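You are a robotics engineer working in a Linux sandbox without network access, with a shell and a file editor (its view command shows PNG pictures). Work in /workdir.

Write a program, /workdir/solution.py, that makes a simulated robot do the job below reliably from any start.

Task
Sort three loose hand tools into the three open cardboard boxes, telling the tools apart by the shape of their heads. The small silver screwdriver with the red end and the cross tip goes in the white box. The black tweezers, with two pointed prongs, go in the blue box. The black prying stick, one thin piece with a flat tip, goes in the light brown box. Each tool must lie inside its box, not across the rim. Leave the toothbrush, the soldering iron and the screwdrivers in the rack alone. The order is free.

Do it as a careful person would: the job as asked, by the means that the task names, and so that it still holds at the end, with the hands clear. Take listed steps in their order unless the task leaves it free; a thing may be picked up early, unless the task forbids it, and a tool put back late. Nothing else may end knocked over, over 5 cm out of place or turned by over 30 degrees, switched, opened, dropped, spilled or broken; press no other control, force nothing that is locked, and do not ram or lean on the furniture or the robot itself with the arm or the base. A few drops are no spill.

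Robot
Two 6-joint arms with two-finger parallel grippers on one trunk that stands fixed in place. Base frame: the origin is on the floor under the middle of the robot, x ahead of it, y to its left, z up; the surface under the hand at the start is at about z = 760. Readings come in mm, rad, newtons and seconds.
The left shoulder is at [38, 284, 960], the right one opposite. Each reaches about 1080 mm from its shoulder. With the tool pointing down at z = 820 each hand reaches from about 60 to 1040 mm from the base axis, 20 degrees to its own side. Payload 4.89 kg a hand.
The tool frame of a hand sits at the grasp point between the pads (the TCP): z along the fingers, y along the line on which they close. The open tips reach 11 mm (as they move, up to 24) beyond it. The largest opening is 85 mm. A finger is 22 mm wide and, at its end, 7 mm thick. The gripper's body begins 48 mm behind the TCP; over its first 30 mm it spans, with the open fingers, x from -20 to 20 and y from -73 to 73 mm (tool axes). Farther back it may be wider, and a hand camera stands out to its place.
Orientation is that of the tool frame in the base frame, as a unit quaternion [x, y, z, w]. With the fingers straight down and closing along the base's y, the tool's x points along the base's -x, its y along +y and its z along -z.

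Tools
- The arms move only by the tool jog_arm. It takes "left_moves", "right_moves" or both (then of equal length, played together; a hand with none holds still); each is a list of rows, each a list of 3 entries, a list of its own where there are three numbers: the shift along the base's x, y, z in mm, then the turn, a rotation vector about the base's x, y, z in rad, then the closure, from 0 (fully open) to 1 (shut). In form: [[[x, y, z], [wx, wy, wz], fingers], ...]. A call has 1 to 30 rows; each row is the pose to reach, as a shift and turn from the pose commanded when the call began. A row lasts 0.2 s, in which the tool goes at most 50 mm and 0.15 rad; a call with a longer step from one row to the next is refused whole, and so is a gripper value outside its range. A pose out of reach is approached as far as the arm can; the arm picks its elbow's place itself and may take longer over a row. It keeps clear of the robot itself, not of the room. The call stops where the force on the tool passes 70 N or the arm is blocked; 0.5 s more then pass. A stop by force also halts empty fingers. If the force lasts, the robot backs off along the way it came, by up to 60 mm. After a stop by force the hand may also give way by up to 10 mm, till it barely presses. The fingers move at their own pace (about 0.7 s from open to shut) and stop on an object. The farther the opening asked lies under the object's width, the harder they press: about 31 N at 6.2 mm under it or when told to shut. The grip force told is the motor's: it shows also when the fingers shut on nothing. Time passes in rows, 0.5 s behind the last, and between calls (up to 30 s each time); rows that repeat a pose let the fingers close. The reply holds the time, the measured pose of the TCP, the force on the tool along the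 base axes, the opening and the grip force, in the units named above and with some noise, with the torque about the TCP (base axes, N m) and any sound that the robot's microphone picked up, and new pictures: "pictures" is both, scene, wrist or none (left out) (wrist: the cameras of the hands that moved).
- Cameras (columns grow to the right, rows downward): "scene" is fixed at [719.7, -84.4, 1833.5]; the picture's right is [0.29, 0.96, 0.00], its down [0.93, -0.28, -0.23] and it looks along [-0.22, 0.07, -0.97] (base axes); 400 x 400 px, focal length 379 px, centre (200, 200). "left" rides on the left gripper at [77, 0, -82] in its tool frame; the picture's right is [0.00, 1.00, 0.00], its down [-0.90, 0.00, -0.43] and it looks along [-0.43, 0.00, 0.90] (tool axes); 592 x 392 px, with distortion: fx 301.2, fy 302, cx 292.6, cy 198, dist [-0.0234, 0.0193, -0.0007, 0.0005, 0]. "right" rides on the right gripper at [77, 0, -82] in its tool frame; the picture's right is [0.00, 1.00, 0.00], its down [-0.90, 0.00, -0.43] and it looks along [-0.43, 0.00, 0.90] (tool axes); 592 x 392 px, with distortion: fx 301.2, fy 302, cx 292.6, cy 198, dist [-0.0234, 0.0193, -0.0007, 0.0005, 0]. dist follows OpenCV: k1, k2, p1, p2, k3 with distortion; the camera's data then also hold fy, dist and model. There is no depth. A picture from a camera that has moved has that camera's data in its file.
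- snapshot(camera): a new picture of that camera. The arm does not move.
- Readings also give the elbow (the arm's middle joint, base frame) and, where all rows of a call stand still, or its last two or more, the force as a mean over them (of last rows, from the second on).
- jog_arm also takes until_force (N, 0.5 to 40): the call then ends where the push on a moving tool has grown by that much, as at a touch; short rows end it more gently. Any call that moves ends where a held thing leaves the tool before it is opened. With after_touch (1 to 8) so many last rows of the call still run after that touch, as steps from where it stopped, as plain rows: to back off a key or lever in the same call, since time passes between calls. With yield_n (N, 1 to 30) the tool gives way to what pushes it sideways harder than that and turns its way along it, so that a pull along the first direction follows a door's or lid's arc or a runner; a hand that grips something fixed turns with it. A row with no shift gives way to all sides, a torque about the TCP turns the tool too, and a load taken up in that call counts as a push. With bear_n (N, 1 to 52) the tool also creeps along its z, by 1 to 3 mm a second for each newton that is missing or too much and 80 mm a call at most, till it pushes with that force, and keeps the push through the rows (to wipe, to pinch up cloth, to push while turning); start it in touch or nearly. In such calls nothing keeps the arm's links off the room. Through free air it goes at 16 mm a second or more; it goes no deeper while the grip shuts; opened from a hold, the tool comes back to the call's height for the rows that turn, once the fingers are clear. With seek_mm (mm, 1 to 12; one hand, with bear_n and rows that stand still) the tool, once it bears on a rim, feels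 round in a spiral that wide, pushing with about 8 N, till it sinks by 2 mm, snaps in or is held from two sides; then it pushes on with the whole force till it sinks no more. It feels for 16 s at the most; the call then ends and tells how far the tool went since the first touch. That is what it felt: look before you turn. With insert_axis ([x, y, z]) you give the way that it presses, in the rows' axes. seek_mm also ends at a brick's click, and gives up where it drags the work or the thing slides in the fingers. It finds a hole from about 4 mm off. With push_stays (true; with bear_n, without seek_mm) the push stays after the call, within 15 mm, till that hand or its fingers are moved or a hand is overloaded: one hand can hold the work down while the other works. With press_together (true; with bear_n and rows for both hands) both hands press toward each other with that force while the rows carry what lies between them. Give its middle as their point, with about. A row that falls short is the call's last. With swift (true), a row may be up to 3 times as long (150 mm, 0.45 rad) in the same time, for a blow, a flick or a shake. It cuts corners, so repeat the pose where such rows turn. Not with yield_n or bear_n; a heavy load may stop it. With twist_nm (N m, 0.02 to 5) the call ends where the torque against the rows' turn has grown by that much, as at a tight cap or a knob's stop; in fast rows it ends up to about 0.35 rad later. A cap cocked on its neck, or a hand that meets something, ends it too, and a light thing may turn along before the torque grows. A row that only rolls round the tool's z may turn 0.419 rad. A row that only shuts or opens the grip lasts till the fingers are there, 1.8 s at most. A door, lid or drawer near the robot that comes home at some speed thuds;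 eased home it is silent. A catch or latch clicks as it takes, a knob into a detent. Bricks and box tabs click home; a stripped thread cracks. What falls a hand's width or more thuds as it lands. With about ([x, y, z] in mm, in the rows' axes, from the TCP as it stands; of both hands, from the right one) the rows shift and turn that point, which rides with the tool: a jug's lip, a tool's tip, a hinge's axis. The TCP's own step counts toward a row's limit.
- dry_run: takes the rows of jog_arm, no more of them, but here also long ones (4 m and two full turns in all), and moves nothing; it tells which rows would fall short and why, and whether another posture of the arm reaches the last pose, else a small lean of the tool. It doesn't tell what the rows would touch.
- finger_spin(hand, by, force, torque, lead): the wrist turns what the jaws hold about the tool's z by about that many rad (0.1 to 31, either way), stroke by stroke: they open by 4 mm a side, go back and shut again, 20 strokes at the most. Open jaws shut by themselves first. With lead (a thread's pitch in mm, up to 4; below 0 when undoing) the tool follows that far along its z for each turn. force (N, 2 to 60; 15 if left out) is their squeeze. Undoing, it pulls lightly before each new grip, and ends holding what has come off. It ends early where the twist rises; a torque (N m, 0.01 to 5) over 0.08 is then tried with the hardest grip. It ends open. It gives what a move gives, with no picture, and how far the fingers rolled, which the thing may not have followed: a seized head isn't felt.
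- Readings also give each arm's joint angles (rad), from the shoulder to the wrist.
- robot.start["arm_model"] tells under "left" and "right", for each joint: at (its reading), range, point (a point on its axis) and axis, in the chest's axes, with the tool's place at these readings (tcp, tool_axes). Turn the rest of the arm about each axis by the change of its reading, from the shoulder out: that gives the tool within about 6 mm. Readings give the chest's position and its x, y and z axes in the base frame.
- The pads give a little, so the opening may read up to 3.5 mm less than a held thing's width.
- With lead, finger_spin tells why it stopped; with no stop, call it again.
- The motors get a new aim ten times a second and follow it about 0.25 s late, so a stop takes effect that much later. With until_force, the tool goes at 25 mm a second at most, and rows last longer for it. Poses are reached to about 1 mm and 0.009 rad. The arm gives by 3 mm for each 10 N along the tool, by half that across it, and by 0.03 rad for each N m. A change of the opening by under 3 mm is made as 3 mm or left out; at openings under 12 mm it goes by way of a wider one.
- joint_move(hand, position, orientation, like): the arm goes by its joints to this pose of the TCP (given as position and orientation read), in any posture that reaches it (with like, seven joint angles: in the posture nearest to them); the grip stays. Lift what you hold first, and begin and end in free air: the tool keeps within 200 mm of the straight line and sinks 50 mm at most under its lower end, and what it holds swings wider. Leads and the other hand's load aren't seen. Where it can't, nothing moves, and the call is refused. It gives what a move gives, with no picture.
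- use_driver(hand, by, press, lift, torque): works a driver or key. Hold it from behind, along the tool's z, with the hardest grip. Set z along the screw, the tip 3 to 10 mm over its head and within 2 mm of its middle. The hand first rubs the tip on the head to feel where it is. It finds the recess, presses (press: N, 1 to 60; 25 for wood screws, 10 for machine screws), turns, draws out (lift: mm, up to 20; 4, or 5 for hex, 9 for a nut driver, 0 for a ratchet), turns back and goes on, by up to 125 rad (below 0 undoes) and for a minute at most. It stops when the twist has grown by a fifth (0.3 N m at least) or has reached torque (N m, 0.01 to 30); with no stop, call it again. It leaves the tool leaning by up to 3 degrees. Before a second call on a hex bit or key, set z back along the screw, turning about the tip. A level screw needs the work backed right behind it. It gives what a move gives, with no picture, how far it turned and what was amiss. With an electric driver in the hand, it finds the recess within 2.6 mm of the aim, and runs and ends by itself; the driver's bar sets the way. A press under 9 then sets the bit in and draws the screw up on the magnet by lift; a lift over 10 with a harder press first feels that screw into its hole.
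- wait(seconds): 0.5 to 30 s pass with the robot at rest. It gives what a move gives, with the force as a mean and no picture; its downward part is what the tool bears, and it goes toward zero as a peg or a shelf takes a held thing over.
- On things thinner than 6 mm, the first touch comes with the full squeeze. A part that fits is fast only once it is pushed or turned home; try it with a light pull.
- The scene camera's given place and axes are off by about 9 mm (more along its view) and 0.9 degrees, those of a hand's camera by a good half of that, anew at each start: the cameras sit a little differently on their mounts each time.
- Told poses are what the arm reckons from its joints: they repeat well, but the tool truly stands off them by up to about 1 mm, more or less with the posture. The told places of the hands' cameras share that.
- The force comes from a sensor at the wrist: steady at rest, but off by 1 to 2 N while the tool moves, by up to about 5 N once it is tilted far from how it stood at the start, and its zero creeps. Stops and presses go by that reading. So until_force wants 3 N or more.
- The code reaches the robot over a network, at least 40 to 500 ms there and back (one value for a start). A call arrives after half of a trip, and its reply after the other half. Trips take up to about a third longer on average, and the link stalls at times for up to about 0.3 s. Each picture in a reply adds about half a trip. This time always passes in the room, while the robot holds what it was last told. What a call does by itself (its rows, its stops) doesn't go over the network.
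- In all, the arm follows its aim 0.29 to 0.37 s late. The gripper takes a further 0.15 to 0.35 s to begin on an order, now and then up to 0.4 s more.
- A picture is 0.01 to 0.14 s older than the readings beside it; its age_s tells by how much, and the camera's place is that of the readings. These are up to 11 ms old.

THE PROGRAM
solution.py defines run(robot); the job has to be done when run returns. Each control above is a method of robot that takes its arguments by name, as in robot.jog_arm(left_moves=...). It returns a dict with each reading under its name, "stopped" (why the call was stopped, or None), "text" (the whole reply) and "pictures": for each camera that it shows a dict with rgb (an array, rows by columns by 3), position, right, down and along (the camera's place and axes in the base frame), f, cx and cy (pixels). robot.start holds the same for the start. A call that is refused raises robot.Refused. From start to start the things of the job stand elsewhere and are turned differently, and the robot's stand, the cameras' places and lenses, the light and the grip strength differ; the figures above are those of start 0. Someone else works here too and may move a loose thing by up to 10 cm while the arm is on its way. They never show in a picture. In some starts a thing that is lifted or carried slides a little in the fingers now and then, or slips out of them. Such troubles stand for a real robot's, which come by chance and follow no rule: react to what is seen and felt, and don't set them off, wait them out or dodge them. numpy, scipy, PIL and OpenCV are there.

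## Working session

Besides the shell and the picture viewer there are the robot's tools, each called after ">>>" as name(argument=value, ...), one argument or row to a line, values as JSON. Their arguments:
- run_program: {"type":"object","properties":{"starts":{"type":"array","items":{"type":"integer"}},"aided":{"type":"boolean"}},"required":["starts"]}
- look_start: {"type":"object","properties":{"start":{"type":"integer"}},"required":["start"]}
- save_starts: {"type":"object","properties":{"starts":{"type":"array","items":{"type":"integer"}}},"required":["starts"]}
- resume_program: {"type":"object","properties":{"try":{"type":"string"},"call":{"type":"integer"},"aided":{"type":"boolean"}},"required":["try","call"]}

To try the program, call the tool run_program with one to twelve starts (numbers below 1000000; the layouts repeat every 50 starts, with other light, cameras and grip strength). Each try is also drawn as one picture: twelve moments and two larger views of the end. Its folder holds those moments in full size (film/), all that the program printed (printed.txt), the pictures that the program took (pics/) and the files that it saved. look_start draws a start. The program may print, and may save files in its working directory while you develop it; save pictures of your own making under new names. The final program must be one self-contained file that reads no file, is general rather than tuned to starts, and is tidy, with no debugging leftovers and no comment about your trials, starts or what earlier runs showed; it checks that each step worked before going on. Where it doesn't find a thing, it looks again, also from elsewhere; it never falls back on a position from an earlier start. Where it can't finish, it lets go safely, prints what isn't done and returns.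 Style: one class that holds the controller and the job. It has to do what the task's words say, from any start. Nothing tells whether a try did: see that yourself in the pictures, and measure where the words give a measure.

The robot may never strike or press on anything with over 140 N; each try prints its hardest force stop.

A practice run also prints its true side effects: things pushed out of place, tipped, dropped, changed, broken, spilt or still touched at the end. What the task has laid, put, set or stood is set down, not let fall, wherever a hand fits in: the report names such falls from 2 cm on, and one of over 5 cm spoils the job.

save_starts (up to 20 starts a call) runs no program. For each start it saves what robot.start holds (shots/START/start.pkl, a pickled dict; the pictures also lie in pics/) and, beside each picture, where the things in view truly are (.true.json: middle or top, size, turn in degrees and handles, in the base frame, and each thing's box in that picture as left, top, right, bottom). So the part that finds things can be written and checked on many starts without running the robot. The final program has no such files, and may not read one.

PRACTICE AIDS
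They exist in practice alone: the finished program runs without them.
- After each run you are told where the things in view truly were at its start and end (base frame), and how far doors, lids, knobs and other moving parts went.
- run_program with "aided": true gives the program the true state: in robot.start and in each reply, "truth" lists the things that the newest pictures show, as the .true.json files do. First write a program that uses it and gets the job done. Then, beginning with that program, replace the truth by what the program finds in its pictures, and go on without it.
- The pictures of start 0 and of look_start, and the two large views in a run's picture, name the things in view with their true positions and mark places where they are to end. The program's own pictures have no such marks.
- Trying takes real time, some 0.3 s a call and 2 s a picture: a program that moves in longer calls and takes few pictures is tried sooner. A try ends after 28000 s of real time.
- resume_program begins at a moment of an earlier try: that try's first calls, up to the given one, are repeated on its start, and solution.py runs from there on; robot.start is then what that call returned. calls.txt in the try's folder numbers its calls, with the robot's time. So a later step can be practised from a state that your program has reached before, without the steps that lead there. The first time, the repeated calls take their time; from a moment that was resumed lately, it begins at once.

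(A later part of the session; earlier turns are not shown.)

>>> run_program(
  starts=[30,31,32,33,34,35,36,37,38,39],
)

```text
start 30: the program ran to its end; ended at 160 s after 53 calls; force stops 0; side effects: none; picture: runs/019_start30/film.png
truly, at the start (base frame, mm): cross screwdriver middle [624.0, -392.0, 766.0], turned 90.0 degrees; display box middle [588.0, -245.0, 772.0], turned -175.0 degrees; tweezers middle [548.0, 359.0, 763.0], turned -170.0 degrees; back glass box middle [582.0, -96.0, 772.0], turned -178.0 degrees; nylon spudger middle [652.0, 265.0, 762.0], turned 136.0 degrees; glass guard box middle [646.0, 90.0, 772.0], turned -17.0 degrees; bottle cap middle [860.0, 215.0, 872.0], turned 30.0 degrees; three-wing screwdriver middle [797.0, 122.0, 822.0], turned 90.0 degrees; flat screwdriver middle [797.0, 98.0, 822.0], turned 90.0 degrees; bottle cap middle [890.0, 295.0, 892.0], turned 30.0 degrees; tweezers leg middle [550.0, 364.0, 763.0], turned to -0.0 degrees (shut 0.0, open 5.0); star screwdriver middle [797.0, 74.0, 822.0], turned 90.0 degrees; alcohol refill bottle middle [860.0, 215.0, 817.0], turned 30.0 degrees; screwdriver rack middle [795.0, 85.0, 794.0], turned 90.0 degrees; soldering iron middle [805.0, 383.0, 798.0], turned 90.0 degrees; distilled water bottle middle [890.0, 295.0, 827.0], turned 30.0 degrees
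truly, at the end (base frame, mm): cross screwdriver middle [582.0, -245.0, 770.0], turned 93.0 degrees; display box middle [588.0, -245.0, 772.0], turned -175.0 degrees; tweezers middle [581.0, -98.0, 767.0], turned -179.0 degrees; back glass box middle [582.0, -96.0, 772.0], turned -179.0 degrees; nylon spudger middle [647.0, 91.0, 766.0], turned 162.0 degrees; glass guard box middle [646.0, 90.0, 772.0], turned -17.0 degrees; soldering iron middle [805.0, 383.0, 798.0], turned 90.0 degrees; bottle cap middle [890.0, 295.0, 892.0], turned 30.0 degrees; solder reel middle [810.0, -420.0, 774.0], turned 110.0 degrees; iron rest middle [805.0, 410.0, 781.0], turned 90.0 degrees; bottle cap middle [860.0, 215.0, 872.0], turned 30.0 degrees; bit case lid middle [831.0, -315.0, 780.0], turned to -0.0 degrees (shut 0.0, open 110.0); bit case middle [830.0, -315.0, 769.0], turned 90.0 degrees; distilled water bottle middle [890.0, 295.0, 827.0], turned 30.0 degrees; three-wing screwdriver middle [797.0, 122.0, 822.0], turned 90.0 degrees; tweezers leg middle [583.0, -94.0, 767.0], turned to -0.0 degrees (shut 0.0, open 5.0)
truly, parts that move: tweezers leg turns from 0 (shut) to 5 (open) degrees: -0 at the start, -0 to 5.1 on the way, -0 at the end; bit case lid turns from 0 (shut) to 110 (open) degrees: -0 at the start, -0 to -0 on the way, -0 at the end; soldering dial turns from 0 (shut) to 180 (open) degrees: 0 at the start, 0 to 0 on the way, 0 at the end
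Done: the screwdriver in the white box
Done: the tweezers in the blue box
Done: the stick in the brown box

start 31: the program ran to its end; ended at 161 s after 51 calls; force stops 0; side effects: none; picture: runs/019_start31/film.png
truly, at the start (base frame, mm): cross screwdriver middle [624.0, -342.0, 766.0], turned 90.0 degrees; display box middle [589.0, -216.0, 772.0], turned 92.0 degrees; tweezers middle [527.0, 220.0, 763.0], turned -122.0 degrees; back glass box middle [640.0, -50.0, 772.0], turned -180.0 degrees; nylon spudger middle [620.0, 343.0, 762.0], turned 19.0 degrees; glass guard box middle [665.0, 178.0, 772.0], turned 103.0 degrees; tweezers leg middle [525.0, 225.0, 763.0], turned to -0.0 degrees (shut 0.0, open 5.0); three-wing screwdriver middle [797.0, 172.0, 822.0], turned 90.0 degrees; flat screwdriver middle [797.0, 148.0, 822.0], turned 90.0 degrees; star screwdriver middle [797.0, 124.0, 822.0], turned 90.0 degrees; bit case lid middle [831.0, -265.0, 780.0], turned to -0.0 degrees (shut 0.0, open 110.0); bit case middle [830.0, -265.0, 769.0], turned 90.0 degrees; customer phone middle [835.0, -145.0, 764.0], turned 92.0 degrees; screwdriver rack middle [795.0, 135.0, 794.0], turned 90.0 degrees; solder reel middle [810.0, -370.0, 774.0], turned 110.0 degrees; jar lid middle [925.0, -240.0, 832.0], turned 100.0 degrees
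truly, at the end (base frame, mm): cross screwdriver middle [589.0, -220.0, 770.0], turned 180.0 degrees; display box middle [589.0, -216.0, 772.0], turned 92.0 degrees; tweezers middle [643.0, -49.0, 767.0], turned -180.0 degrees; back glass box middle [640.0, -50.0, 772.0], turned -180.0 degrees; nylon spudger middle [668.0, 176.0, 766.0], turned -76.0 degrees; glass guard box middle [665.0, 178.0, 772.0], turned 103.0 degrees; soldering iron middle [805.0, 433.0, 798.0], turned 90.0 degrees; bottle cap middle [890.0, 345.0, 892.0], turned 30.0 degrees; bottle cap middle [860.0, 265.0, 872.0], turned 30.0 degrees; solder reel middle [810.0, -370.0, 774.0], turned 110.0 degrees; iron rest middle [805.0, 460.0, 781.0], turned 90.0 degrees; three-wing screwdriver middle [797.0, 172.0, 822.0], turned 90.0 degrees; flat screwdriver middle [797.0, 148.0, 822.0], turned 90.0 degrees; distilled water bottle middle [890.0, 345.0, 827.0], turned 30.0 degrees; bit case lid middle [831.0, -265.0, 780.0], turned to -0.0 degrees (shut 0.0, open 110.0); alcohol refill bottle middle [860.0, 265.0, 817.0], turned 30.0 degrees
truly, parts that move: tweezers leg turns from 0 (shut) to 5 (open) degrees: -0 at the start, -0 to 5.2 on the way, -0 at the end; bit case lid turns from 0 (shut) to 110 (open) degrees: -0 at the start, -0 to -0 on the way, -0 at the end
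Done: the screwdriver in the white box
Done: the tweezers in the blue box
Done: the stick in the brown box

start 32: the program ran to its end; ended at 139 s after 53 calls; force stops 0; side effects: none; picture: runs/019_start32/film.png
truly, at the start (base frame, mm): cross screwdriver middle [624.0, -342.0, 766.0], turned 90.0 degrees; display box middle [595.0, -225.0, 772.0], turned -167.0 degrees; tweezers middle [688.0, 459.0, 763.0], turned 172.0 degrees; back glass box middle [620.0, -64.0, 772.0], turned 162.0 degrees; nylon spudger middle [639.0, 330.0, 762.0], turned -142.0 degrees; glass guard box middle [557.0, 134.0, 772.0], turned 68.0 degrees; bit case lid middle [831.0, -265.0, 780.0], turned to -0.0 degrees (shut 0.0, open 110.0); solder reel middle [810.0, -370.0, 774.0], turned 110.0 degrees; bit case middle [830.0, -265.0, 769.0], turned 90.0 degrees; three-wing screwdriver middle [797.0, 172.0, 822.0], turned 90.0 degrees; jar lid middle [925.0, -240.0, 832.0], turned 100.0 degrees; flat screwdriver middle [797.0, 148.0, 822.0], turned 90.0 degrees; bottle cap middle [860.0, 265.0, 872.0], turned 30.0 degrees; star screwdriver middle [797.0, 124.0, 822.0], turned 90.0 degrees; customer phone middle [835.0, -145.0, 764.0], turned 92.0 degrees; tweezers leg middle [691.0, 463.0, 763.0], turned to -0.0 degrees (shut 0.0, open 5.0)
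truly, at the end (base frame, mm): cross screwdriver middle [587.0, -227.0, 770.0], turned 102.0 degrees; display box middle [595.0, -225.0, 772.0], turned -167.0 degrees; tweezers middle [620.0, -66.0, 767.0], turned 163.0 degrees; back glass box middle [620.0, -64.0, 772.0], turned 162.0 degrees; nylon spudger middle [558.0, 139.0, 766.0], turned -112.0 degrees; glass guard box middle [557.0, 134.0, 772.0], turned 68.0 degrees; soldering iron middle [805.0, 433.0, 798.0], turned 90.0 degrees; bottle cap middle [890.0, 345.0, 892.0], turned 30.0 degrees; bottle cap middle [860.0, 265.0, 872.0], turned 30.0 degrees; solder reel middle [810.0, -370.0, 774.0], turned 110.0 degrees; iron rest middle [805.0, 460.0, 781.0], turned 90.0 degrees; three-wing screwdriver middle [797.0, 172.0, 822.0], turned 90.0 degrees; flat screwdriver middle [797.0, 148.0, 822.0], turned 90.0 degrees; bit case lid middle [831.0, -265.0, 780.0], turned to -0.0 degrees (shut 0.0, open 110.0); distilled water bottle middle [890.0, 345.0, 827.0], turned 30.0 degrees; alcohol refill bottle middle [860.0, 265.0, 817.0], turned 30.0 degrees
truly, parts that move: bit case lid turns from 0 (shut) to 110 (open) degrees: -0 at the start, -0 to -0 on the way, -0 at the end; tweezers leg turns from 0 (shut) to 5 (open) degrees: -0 at the start, -0 to 5.1 on the way, -0 at the end; soldering dial turns from 0 (shut) to 180 (open) degrees: 0 at the start, 0 to 0 on the way, 0 at the end
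Done: the screwdriver in the white box
Done: the tweezers in the blue box
Done: the stick in the brown box

start 33: the program ran to its end; ended at 156 s after 62 calls; force stops 0; side effects: none; picture: runs/019_start33/film.png
truly, at the start (base frame, mm): cross screwdriver middle [624.0, -342.0, 766.0], turned 90.0 degrees; display box middle [615.0, -187.0, 772.0], turned 179.0 degrees; tweezers middle [709.0, 367.0, 763.0], turned -107.0 degrees; back glass box middle [640.0, -50.0, 772.0], turned -180.0 degrees; nylon spudger middle [615.0, 434.0, 762.0], turned 62.0 degrees; glass guard box middle [587.0, 124.0, 772.0], turned 20.0 degrees; bottle cap middle [860.0, 265.0, 872.0], turned 30.0 degrees; three-wing screwdriver middle [797.0, 172.0, 822.0], turned 90.0 degrees; bottle cap middle [890.0, 345.0, 892.0], turned 30.0 degrees; flat screwdriver middle [797.0, 148.0, 822.0], turned 90.0 degrees; tweezers leg middle [705.0, 371.0, 763.0], turned to -0.0 degrees (shut 0.0, open 5.0); star screwdriver middle [797.0, 124.0, 822.0], turned 90.0 degrees; alcohol refill bottle middle [860.0, 265.0, 817.0], turned 30.0 degrees; soldering iron middle [805.0, 433.0, 798.0], turned 90.0 degrees; screwdriver rack middle [795.0, 135.0, 794.0], turned 90.0 degrees; distilled water bottle middle [890.0, 345.0, 827.0], turned 30.0 degrees
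truly, at the end (base frame, mm): cross screwdriver middle [606.0, -184.0, 770.0], turned 86.0 degrees; display box middle [615.0, -187.0, 772.0], turned 179.0 degrees; tweezers middle [641.0, -50.0, 767.0], turned 180.0 degrees; back glass box middle [640.0, -50.0, 772.0], turned 180.0 degrees; nylon spudger middle [590.0, 124.0, 766.0], turned 21.0 degrees; glass guard box middle [587.0, 124.0, 772.0], turned 20.0 degrees; soldering iron middle [805.0, 433.0, 798.0], turned 90.0 degrees; bottle cap middle [890.0, 345.0, 892.0], turned 30.0 degrees; bottle cap middle [860.0, 265.0, 872.0], turned 30.0 degrees; solder reel middle [810.0, -370.0, 774.0], turned 110.0 degrees; iron rest middle [805.0, 460.0, 781.0], turned 90.0 degrees; three-wing screwdriver middle [797.0, 172.0, 822.0], turned 90.0 degrees; flat screwdriver middle [797.0, 148.0, 822.0], turned 90.0 degrees; bit case lid middle [831.0, -265.0, 780.0], turned to -0.0 degrees (shut 0.0, open 110.0); distilled water bottle middle [890.0, 345.0, 827.0], turned 30.0 degrees; alcohol refill bottle middle [860.0, 265.0, 817.0], turned 30.0 degrees
truly, parts that move: tweezers leg turns from 0 (shut) to 5 (open) degrees: -0 at the start, -0 to 5.2 on the way, -0 at the end; bit case lid turns from 0 (shut) to 110 (open) degrees: -0 at the start, -0 to -0 on the way, -0 at the end; soldering dial turns from 0 (shut) to 180 (open) degrees: 0 at the start, 0 to 0 on the way, 0 at the end
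Done: the screwdriver in the white box
Done: the tweezers in the blue box
Done: the stick in the brown box

start 34: the program ran to its end; ended at 143 s after 54 calls; force stops 0; side effects: none; picture: runs/019_start34/film.png
truly, at the start (base frame, mm): cross screwdriver middle [674.0, -392.0, 766.0], turned 90.0 degrees; display box middle [690.0, -250.0, 772.0], turned -180.0 degrees; tweezers middle [598.0, 293.0, 763.0], turned -97.0 degrees; back glass box middle [692.0, -81.0, 772.0], turned 175.0 degrees; nylon spudger middle [792.0, 246.0, 762.0], turned 21.0 degrees; glass guard box middle [633.0, 85.0, 772.0], turned -27.0 degrees; tweezers leg middle [594.0, 296.0, 763.0], turned to -0.0 degrees (shut 0.0, open 5.0); three-wing screwdriver middle [847.0, 122.0, 822.0], turned 90.0 degrees; flat screwdriver middle [847.0, 98.0, 822.0], turned 90.0 degrees; star screwdriver middle [847.0, 74.0, 822.0], turned 90.0 degrees; screwdriver rack middle [845.0, 85.0, 794.0], turned 90.0 degrees; bottle cap middle [910.0, 215.0, 872.0], turned 30.0 degrees; bit case lid middle [881.0, -315.0, 780.0], turned to -0.0 degrees (shut 0.0, open 110.0); bit case middle [880.0, -315.0, 769.0], turned 90.0 degrees; customer phone middle [885.0, -195.0, 764.0], turned 92.0 degrees; alcohol refill bottle middle [910.0, 215.0, 817.0], turned 30.0 degrees
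truly, at the end (base frame, mm): cross screwdriver middle [685.0, -251.0, 770.0], turned 88.0 degrees; display box middle [690.0, -250.0, 772.0], turned 180.0 degrees; tweezers middle [692.0, -84.0, 767.0], turned 175.0 degrees; back glass box middle [692.0, -82.0, 772.0], turned 175.0 degrees; nylon spudger middle [636.0, 85.0, 766.0], turned -26.0 degrees; glass guard box middle [633.0, 85.0, 772.0], turned -27.0 degrees; solder reel middle [860.0, -420.0, 774.0], turned 110.0 degrees; bottle cap middle [910.0, 215.0, 872.0], turned 30.0 degrees; bit case lid middle [881.0, -315.0, 780.0], turned to -0.0 degrees (shut 0.0, open 110.0)
truly, parts that move: tweezers leg turns from 0 (shut) to 5 (open) degrees: -0 at the start, -0 to 5.1 on the way, -0 at the end; bit case lid turns from 0 (shut) to 110 (open) degrees: -0 at the start, -0 to -0 on the way, -0 at the end; soldering dial turns from 0 (shut) to 180 (open) degrees: 0 at the start, 0 to 0 on the way, 0 at the end; bottle side slides from 0 (shut) to 5 (open) mm: -0 at the start, -0 to -0 on the way, -0 at the end
Done: the screwdriver in the white box
Done: the tweezers in the blue box
Done: the stick in the brown box

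start 35: the program ran to its end; ended at 139 s after 53 calls; force stops 0; side effects: none; picture: runs/019_start35/film.png
truly, at the start (base frame, mm): cross screwdriver middle [624.0, -342.0, 766.0], turned 90.0 degrees; display box middle [640.0, -200.0, 772.0], turned -180.0 degrees; tweezers middle [525.0, 273.0, 763.0], turned -105.0 degrees; back glass box middle [591.0, -73.0, 772.0], turned 10.0 degrees; nylon spudger middle [649.0, 309.0, 762.0], turned -44.0 degrees; glass guard box middle [597.0, 130.0, 772.0], turned -171.0 degrees; solder reel middle [810.0, -370.0, 774.0], turned 110.0 degrees; bit case lid middle [832.0, -265.0, 780.0], turned to -0.0 degrees (shut 0.0, open 110.0); bit case middle [830.0, -265.0, 769.0], turned 90.0 degrees; tweezers leg middle [521.0, 277.0, 763.0], turned to -0.0 degrees (shut 0.0, open 5.0); three-wing screwdriver middle [797.0, 172.0, 822.0], turned 90.0 degrees; flat screwdriver middle [797.0, 148.0, 822.0], turned 90.0 degrees; jar lid middle [925.0, -240.0, 832.0], turned 100.0 degrees; star screwdriver middle [797.0, 124.0, 822.0], turned 90.0 degrees; waste solvent jar middle [925.0, -240.0, 797.0], turned 100.0 degrees; bottle cap middle [860.0, 265.0, 872.0], turned 30.0 degrees
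truly, at the end (base frame, mm): cross screwdriver middle [634.0, -200.0, 770.0], turned 89.0 degrees; display box middle [640.0, -200.0, 772.0], turned -180.0 degrees; tweezers middle [589.0, -78.0, 767.0], turned -170.0 degrees; back glass box middle [591.0, -73.0, 772.0], turned 10.0 degrees; nylon spudger middle [602.0, 129.0, 766.0], turned 9.0 degrees; glass guard box middle [597.0, 129.0, 772.0], turned -171.0 degrees; soldering iron middle [805.0, 433.0, 798.0], turned 90.0 degrees; bottle cap middle [890.0, 345.0, 892.0], turned 30.0 degrees; bottle cap middle [860.0, 265.0, 872.0], turned 30.0 degrees; solder reel middle [810.0, -370.0, 774.0], turned 110.0 degrees; iron rest middle [805.0, 460.0, 781.0], turned 90.0 degrees; three-wing screwdriver middle [797.0, 172.0, 822.0], turned 90.0 degrees; flat screwdriver middle [797.0, 148.0, 822.0], turned 90.0 degrees; distilled water bottle middle [890.0, 345.0, 827.0], turned 30.0 degrees; bit case lid middle [832.0, -265.0, 780.0], turned to -0.0 degrees (shut 0.0, open 110.0); alcohol refill bottle middle [860.0, 265.0, 817.0], turned 30.0 degrees
truly, parts that move: bit case lid turns from 0 (shut) to 110 (open) degrees: -0 at the start, -0 to -0 on the way, -0 at the end; tweezers leg turns from 0 (shut) to 5 (open) degrees: -0 at the start, -0 to 5.2 on the way, -0 at the end
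Done: the screwdriver in the white box
Done: the tweezers in the blue box
Done: the stick in the brown box

start 36: the program ran to its end; ended at 161 s after 61 calls; force stops 0; side effects: none; picture: runs/019_start36/film.png
truly, at the start (base frame, mm): cross screwdriver middle [674.0, -292.0, 766.0], turned 90.0 degrees; display box middle [638.0, -122.0, 772.0], turned -174.0 degrees; tweezers middle [721.0, 257.0, 763.0], turned -26.0 degrees; back glass box middle [690.0, 0.0, 772.0], turned -180.0 degrees; nylon spudger middle [643.0, 621.0, 762.0], turned -159.0 degrees; glass guard box middle [690.0, 150.0, 772.0], turned -180.0 degrees; tweezers leg middle [717.0, 254.0, 763.0], turned to -0.0 degrees (shut 0.0, open 5.0); three-wing screwdriver middle [847.0, 222.0, 822.0], turned 90.0 degrees; bottle cap middle [910.0, 315.0, 872.0], turned 30.0 degrees; flat screwdriver middle [847.0, 198.0, 822.0], turned 90.0 degrees; star screwdriver middle [847.0, 174.0, 822.0], turned 90.0 degrees; bottle cap middle [940.0, 395.0, 892.0], turned 30.0 degrees; screwdriver rack middle [845.0, 185.0, 794.0], turned 90.0 degrees; alcohol refill bottle middle [910.0, 315.0, 817.0], turned 30.0 degrees; soldering iron middle [855.0, 483.0, 798.0], turned 90.0 degrees; bit case lid middle [881.0, -215.0, 780.0], turned to -0.0 degrees (shut 0.0, open 110.0)
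truly, at the end (base frame, mm): cross screwdriver middle [633.0, -125.0, 770.0], turned 94.0 degrees; display box middle [638.0, -122.0, 772.0], turned -174.0 degrees; tweezers middle [693.0, 1.0, 767.0], turned 0.0 degrees; back glass box middle [690.0, 0.0, 772.0], turned -180.0 degrees; nylon spudger middle [696.0, 149.0, 766.0], turned -179.0 degrees; glass guard box middle [690.0, 150.0, 772.0], turned -180.0 degrees; bottle cap middle [910.0, 315.0, 872.0], turned 30.0 degrees; three-wing screwdriver middle [847.0, 222.0, 822.0], turned 90.0 degrees; soldering iron middle [855.0, 483.0, 798.0], turned 90.0 degrees; bottle cap middle [940.0, 395.0, 892.0], turned 30.0 degrees; flat screwdriver middle [847.0, 198.0, 822.0], turned 90.0 degrees; solder reel middle [860.0, -320.0, 774.0], turned 110.0 degrees; star screwdriver middle [847.0, 174.0, 822.0], turned 90.0 degrees; iron rest middle [855.0, 510.0, 781.0], turned 90.0 degrees
truly, parts that move: tweezers leg turns from 0 (shut) to 5 (open) degrees: -0 at the start, -0 to 5.1 on the way, -0 at the end; bit case lid turns from 0 (shut) to 110 (open) degrees: -0 at the start, -0 to -0 on the way, -0 at the end; soldering dial turns from 0 (shut) to 180 (open) degrees: 0 at the start, 0 to 0 on the way, 0 at the end
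Done: the screwdriver in the white box
Done: the tweezers in the blue box
Done: the stick in the brown box

start 37: the program ran to its end; ended at 138 s after 54 calls; force stops 0; side effects: none; picture: runs/019_start37/film.png
truly, at the start (base frame, mm): cross screwdriver middle [574.0, -342.0, 766.0], turned 90.0 degrees; display box middle [558.0, -221.0, 772.0], turned 165.0 degrees; tweezers middle [694.0, 267.0, 763.0], turned 157.0 degrees; back glass box middle [543.0, -43.0, 772.0], turned 17.0 degrees; nylon spudger middle [619.0, 419.0, 762.0], turned 29.0 degrees; glass guard box middle [590.0, 100.0, 772.0], turned -180.0 degrees; solder reel middle [760.0, -370.0, 774.0], turned 110.0 degrees; bit case lid middle [781.0, -265.0, 780.0], turned to -0.0 degrees (shut 0.0, open 110.0); bottle cap middle [810.0, 265.0, 872.0], turned 30.0 degrees; jar lid middle [875.0, -240.0, 832.0], turned 100.0 degrees; bottle cap middle [840.0, 345.0, 892.0], turned 30.0 degrees; bit case middle [780.0, -265.0, 769.0], turned 90.0 degrees; three-wing screwdriver middle [747.0, 172.0, 822.0], turned 90.0 degrees; flat screwdriver middle [747.0, 148.0, 822.0], turned 90.0 degrees; star screwdriver middle [747.0, 124.0, 822.0], turned 90.0 degrees; tweezers leg middle [698.0, 270.0, 763.0], turned to -0.0 degrees (shut 0.0, open 5.0)
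truly, at the end (base frame, mm): cross screwdriver middle [554.0, -223.0, 770.0], turned 74.0 degrees; display box middle [558.0, -221.0, 772.0], turned 165.0 degrees; tweezers middle [544.0, -48.0, 767.0], turned -162.0 degrees; back glass box middle [543.0, -44.0, 772.0], turned 17.0 degrees; nylon spudger middle [592.0, 99.0, 766.0], turned 0.0 degrees; glass guard box middle [590.0, 100.0, 772.0], turned 180.0 degrees; bottle cap middle [840.0, 345.0, 892.0], turned 30.0 degrees; soldering iron middle [755.0, 433.0, 798.0], turned 90.0 degrees; bottle cap middle [810.0, 265.0, 872.0], turned 30.0 degrees; solder reel middle [760.0, -370.0, 774.0], turned 110.0 degrees; iron rest middle [755.0, 460.0, 781.0], turned 90.0 degrees; three-wing screwdriver middle [747.0, 172.0, 822.0], turned 90.0 degrees; distilled water bottle middle [840.0, 345.0, 827.0], turned 30.0 degrees; alcohol refill bottle middle [810.0, 265.0, 817.0], turned 30.0 degrees; flat screwdriver middle [747.0, 148.0, 822.0], turned 90.0 degrees; bit case lid middle [781.0, -265.0, 780.0], turned to -0.0 degrees (shut 0.0, open 110.0)
truly, parts that move: bit case lid turns from 0 (shut) to 110 (open) degrees: -0 at the start, -0 to -0 on the way, -0 at the end; tweezers leg turns from 0 (shut) to 5 (open) degrees: -0 at the start, -0 to 5.2 on the way, -0 at the end; soldering dial turns from 0 (shut) to 180 (open) degrees: 0 at the start, 0 to 0 on the way, 0 at the end
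Done: the screwdriver in the white box
Done: the tweezers in the blue box
Done: the stick in the brown box

start 38: the program ran to its end; ended at 135 s after 51 calls; force stops 0; side effects: none; picture: runs/019_start38/film.png
truly, at the start (base frame, mm): cross screwdriver middle [574.0, -342.0, 766.0], turned 90.0 degrees; display box middle [559.0, -175.0, 772.0], turned 8.0 degrees; tweezers middle [494.0, 479.0, 763.0], turned 84.0 degrees; back glass box middle [590.0, -50.0, 772.0], turned -180.0 degrees; nylon spudger middle [504.0, 251.0, 762.0], turned 151.0 degrees; glass guard box middle [568.0, 87.0, 772.0], turned 171.0 degrees; three-wing screwdriver middle [747.0, 172.0, 822.0], turned 90.0 degrees; flat screwdriver middle [747.0, 148.0, 822.0], turned 90.0 degrees; star screwdriver middle [747.0, 124.0, 822.0], turned 90.0 degrees; bottle cap middle [810.0, 265.0, 872.0], turned 30.0 degrees; screwdriver rack middle [745.0, 135.0, 794.0], turned 90.0 degrees; alcohol refill bottle middle [810.0, 265.0, 817.0], turned 30.0 degrees; bottle cap middle [840.0, 345.0, 892.0], turned 30.0 degrees; bit case lid middle [781.0, -265.0, 780.0], turned to -0.0 degrees (shut 0.0, open 110.0); customer phone middle [785.0, -145.0, 764.0], turned 92.0 degrees; bit case middle [780.0, -265.0, 769.0], turned 90.0 degrees
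truly, at the end (base frame, mm): cross screwdriver middle [553.0, -172.0, 770.0], turned 95.0 degrees; display box middle [559.0, -175.0, 772.0], turned 8.0 degrees; tweezers middle [594.0, -46.0, 767.0], turned 0.0 degrees; back glass box middle [590.0, -50.0, 772.0], turned 180.0 degrees; nylon spudger middle [571.0, 88.0, 766.0], turned 170.0 degrees; glass guard box middle [568.0, 87.0, 772.0], turned 171.0 degrees; bottle cap middle [840.0, 345.0, 892.0], turned 30.0 degrees; soldering iron middle [755.0, 433.0, 798.0], turned 90.0 degrees; bottle cap middle [810.0, 265.0, 872.0], turned 30.0 degrees; solder reel middle [760.0, -370.0, 774.0], turned 110.0 degrees; iron rest middle [755.0, 460.0, 781.0], turned 90.0 degrees; three-wing screwdriver middle [747.0, 172.0, 822.0], turned 90.0 degrees; distilled water bottle middle [840.0, 345.0, 827.0], turned 30.0 degrees; alcohol refill bottle middle [810.0, 265.0, 817.0], turned 30.0 degrees; bit case lid middle [781.0, -265.0, 780.0], turned to -0.0 degrees (shut 0.0, open 110.0); flat screwdriver middle [747.0, 148.0, 822.0], turned 90.0 degrees
truly, parts that move: bit case lid turns from 0 (shut) to 110 (open) degrees: -0 at the start, -0 to -0 on the way, -0 at the end; tweezers leg turns from 0 (shut) to 5 (open) degrees: -0 at the start, -0 to 5.1 on the way, -0 at the end
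Done: the screwdriver in the white box
Done: the tweezers in the blue box
Done: the stick in the brown box

start 39: the program ran to its end; ended at 135 s after 51 calls; force stops 0; side effects: none; picture: runs/019_start39/film.png
truly, at the start (base frame, mm): cross screwdriver middle [674.0, -342.0, 766.0], turned 90.0 degrees; display box middle [687.0, -231.0, 772.0], turned -13.0 degrees; tweezers middle [733.0, 255.0, 763.0], turned -15.0 degrees; back glass box middle [690.0, -50.0, 772.0], turned -180.0 degrees; nylon spudger middle [614.0, 370.0, 762.0], turned -121.0 degrees; glass guard box middle [676.0, 155.0, 772.0], turned 9.0 degrees; tweezers leg middle [730.0, 252.0, 763.0], turned to -0.0 degrees (shut 0.0, open 5.0); three-wing screwdriver middle [847.0, 172.0, 822.0], turned 90.0 degrees; flat screwdriver middle [847.0, 148.0, 822.0], turned 90.0 degrees; star screwdriver middle [847.0, 124.0, 822.0], turned 90.0 degrees
truly, at the end (base frame, mm): cross screwdriver middle [679.0, -225.0, 770.0], turned 74.0 degrees; display box middle [687.0, -231.0, 772.0], turned -13.0 degrees; tweezers middle [696.0, -46.0, 767.0], turned 0.0 degrees; back glass box middle [690.0, -50.0, 772.0], turned 180.0 degrees; nylon spudger middle [680.0, 155.0, 766.0], turned -171.0 degrees; glass guard box middle [676.0, 155.0, 772.0], turned 9.0 degrees; soldering iron middle [855.0, 433.0, 798.0], turned 90.0 degrees; bottle cap middle [910.0, 265.0, 872.0], turned 30.0 degrees; solder reel middle [860.0, -370.0, 774.0], turned 110.0 degrees; iron rest middle [855.0, 460.0, 781.0], turned 90.0 degrees; three-wing screwdriver middle [847.0, 172.0, 822.0], turned 90.0 degrees
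truly, parts that move: tweezers leg turns from 0 (shut) to 5 (open) degrees: -0 at the start, -0 to 5.1 on the way, -0 at the end; bit case lid turns from 0 (shut) to 110 (open) degrees: -0 at the start, -0 to -0 on the way, -0 at the end; bottle side slides from 0 (shut) to 5 (open) mm: -0 at the start, -0 to -0 on the way, -0 at the end
Done: the screwdriver in the white box
Done: the tweezers in the blue box
Done: the stick in the brown box
```

```bash
cd /workdir && cat > dev/ends.py <<'E'
import sys, glob, os
from PIL import Image, ImageDraw
out, runs = sys.argv[1], sys.argv[2:]
W = 380
im = Image.new('RGB', (W * 5, W * ((len(runs) + 4) // 5)))
for i, r in enumerate(runs):
    f = sorted(glob.glob(r + '/film/*'))
    f = [x for x in f if x.endswith('.png')]
    a = Image.open(f[-1]).convert('RGB')
    w, h = a.size
    a = a.crop((int(w*.08), int(h*.30), int(w*.70), int(h*.92))).resize((W, W), Image.LANCZOS)
    ImageDraw.Draw(a).text((4, 4), os.path.basename(r), fill=(255, 255, 0))
    im.paste(a, (W * (i % 5), W * (i // 5)))
im.save(out)
E
ls runs/019_start30/film; python3 dev/ends.py dev/ends.png runs/019_start3?
cat > dev/wr.py <<'E'
import sys, glob, os, json
from PIL import Image, ImageDraw
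out, runs = sys.argv[1], sys.argv[2:]
W,H=236,156
rows=[]
for r in runs:
    fs=[f for f in sorted(glob.glob(r+'/pics/*.png')) if int(os.path.basename(f)[:3])>3]
    rows+= [(r,fs[k:k+8]) for k in range(0,len(fs),8)]
im=Image.new('RGB',(W*8,H*len(rows)))
for j,(r,fs) in enumerate(rows):
    for i,f in enumerate(fs):
        a=Image.open(f).resize((W,H),Image.LANCZOS)
        ImageDraw.Draw(a).text((3,3),r.split('start')[1]+':'+os.path.basename(f)[:5],fill=(255,255,0))
        im.paste(a,(W*i,H*j))
im.save(out)
E
python3 dev/wr.py dev/wr.png runs/019_start33 runs/019_start36
```

```text
00_0s.png
01_18s.png
02_33s.png
03_46s.png
04_60s.png
05_74s.png
06_91s.png
07_102s.png
08_116s.png
09_129s.png
10_146s.png
11_160s.png
```

View /workdir/dev/ends.png

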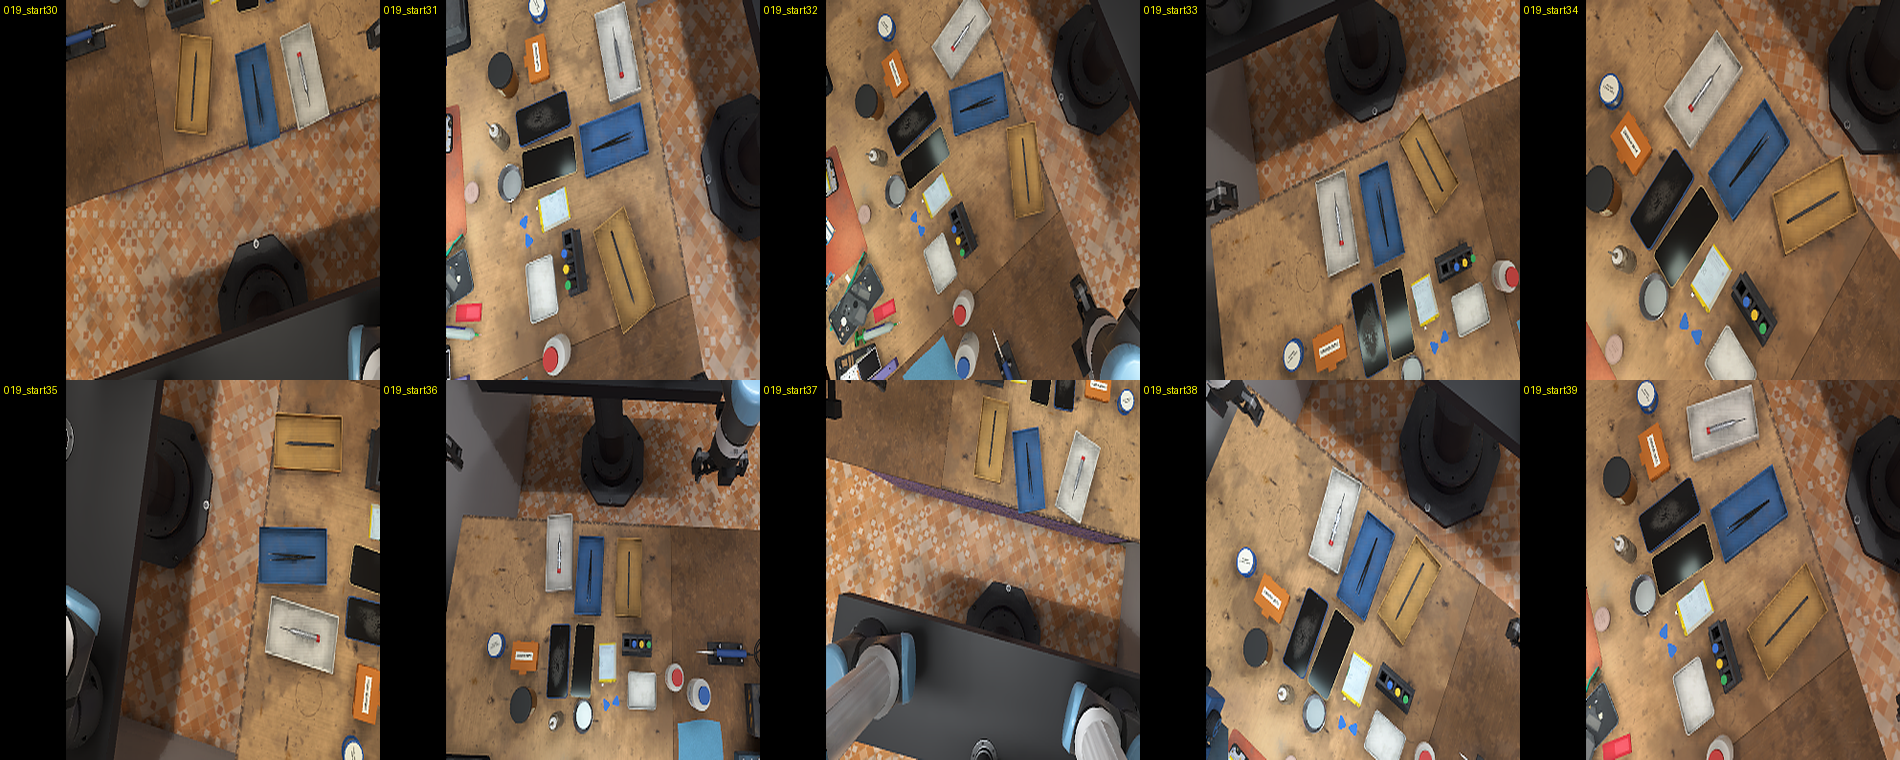

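View /workdir/dev/wr.png

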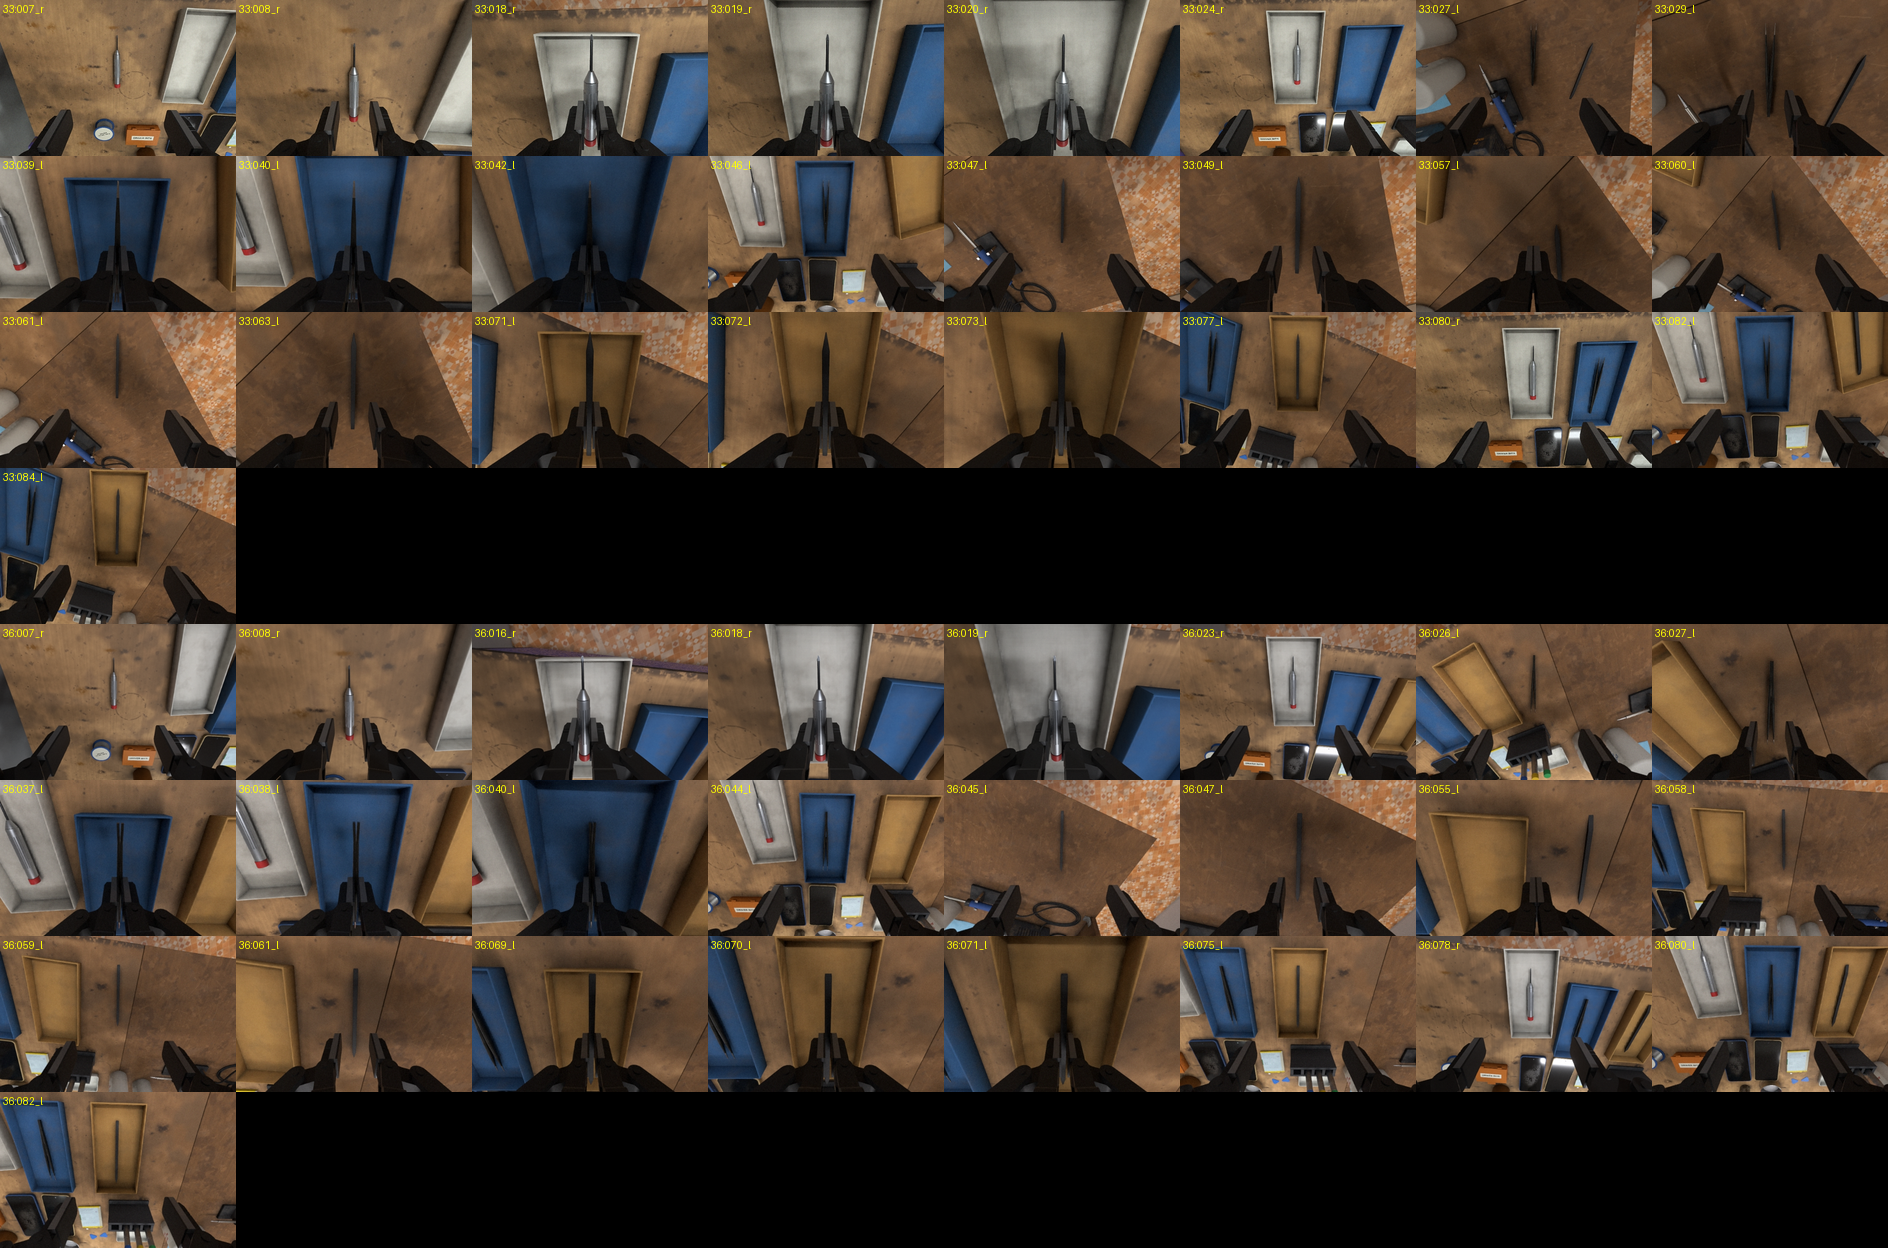

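```bash
cd /workdir && python3 dev/wr.py dev/wr.png runs/018_start109 runs/018_start117; ls runs | tr '\n' ' '; echo; cat dev/build.sh; ls dev; sed -n 1,60p dev/debug*.py 2>/dev/null | head -90
```

```text
003_start0 004_start1 004_start10 004_start11 004_start4 004_start6 004_start9 005_start0 005_start11 005_start6 006_start1 006_start10 006_start16 006_start17 006_start18 006_start19 006_start4 006_start9 007_start0 007_start1 007_start9 008_start2 008_start23 008_start25 008_start3 008_start9 009_start12 009_start5 009_start7 009_start8 010_start13 010_start14 010_start15 010_start20 011_start21 011_start22 011_start24 011_start26 011_start27 011_start28 011_start29 012_start22 012_start6 013_start14 013_start22 014_start52 014_start53 014_start55 014_start57 014_start58 014_start62 014_start72 014_start75 015_start12 015_start5 015_start7 015_start8 016_start2 016_start3 016_start7 017_start101 017_start104 017_start107 017_start112 017_start116 017_start122 018_start100 018_start102 018_start103 018_start105 018_start106 018_start108 018_start109 018_start110 018_start111 018_start117 018_start118 018_start119 019_start30 019_start31 019_start32 019_start33 019_start34 019_start35 019_start36 019_start37 019_start38 019_start39 
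#!/bin/bash
# build.sh [dbg [extra.py]]
cd /workdir; cat dev/head.py dev/motion.py dev/vision.py dev/job.py > dev/vis.py
if [ -z "$1" ]; then grep -v '\.debug = ' dev/vis.py > solution.py; else cat dev/vis.py dev/dbg.py $2 > solution.py; fi
python3 -m py_compile solution.py && wc -l solution.py
build.sh
dbg.py
ds
ds.py
ends.png
ends.py
extra.py
fal.py
head.py
job.py
m104.png
mkbox.py
mkdrop.py
mont.py
motion.py
pm.py
probe1.py
probe2.py
scen.py
show.py
strips.py
t0.py
t1.py
t10.py
t2.py
t3.py
t4.py
t5.py
t6.py
t7.py
t8.py
t9.py
tr.sh
v0.py
vis.py
vision.py
why.py
wr.png
wr.py
```

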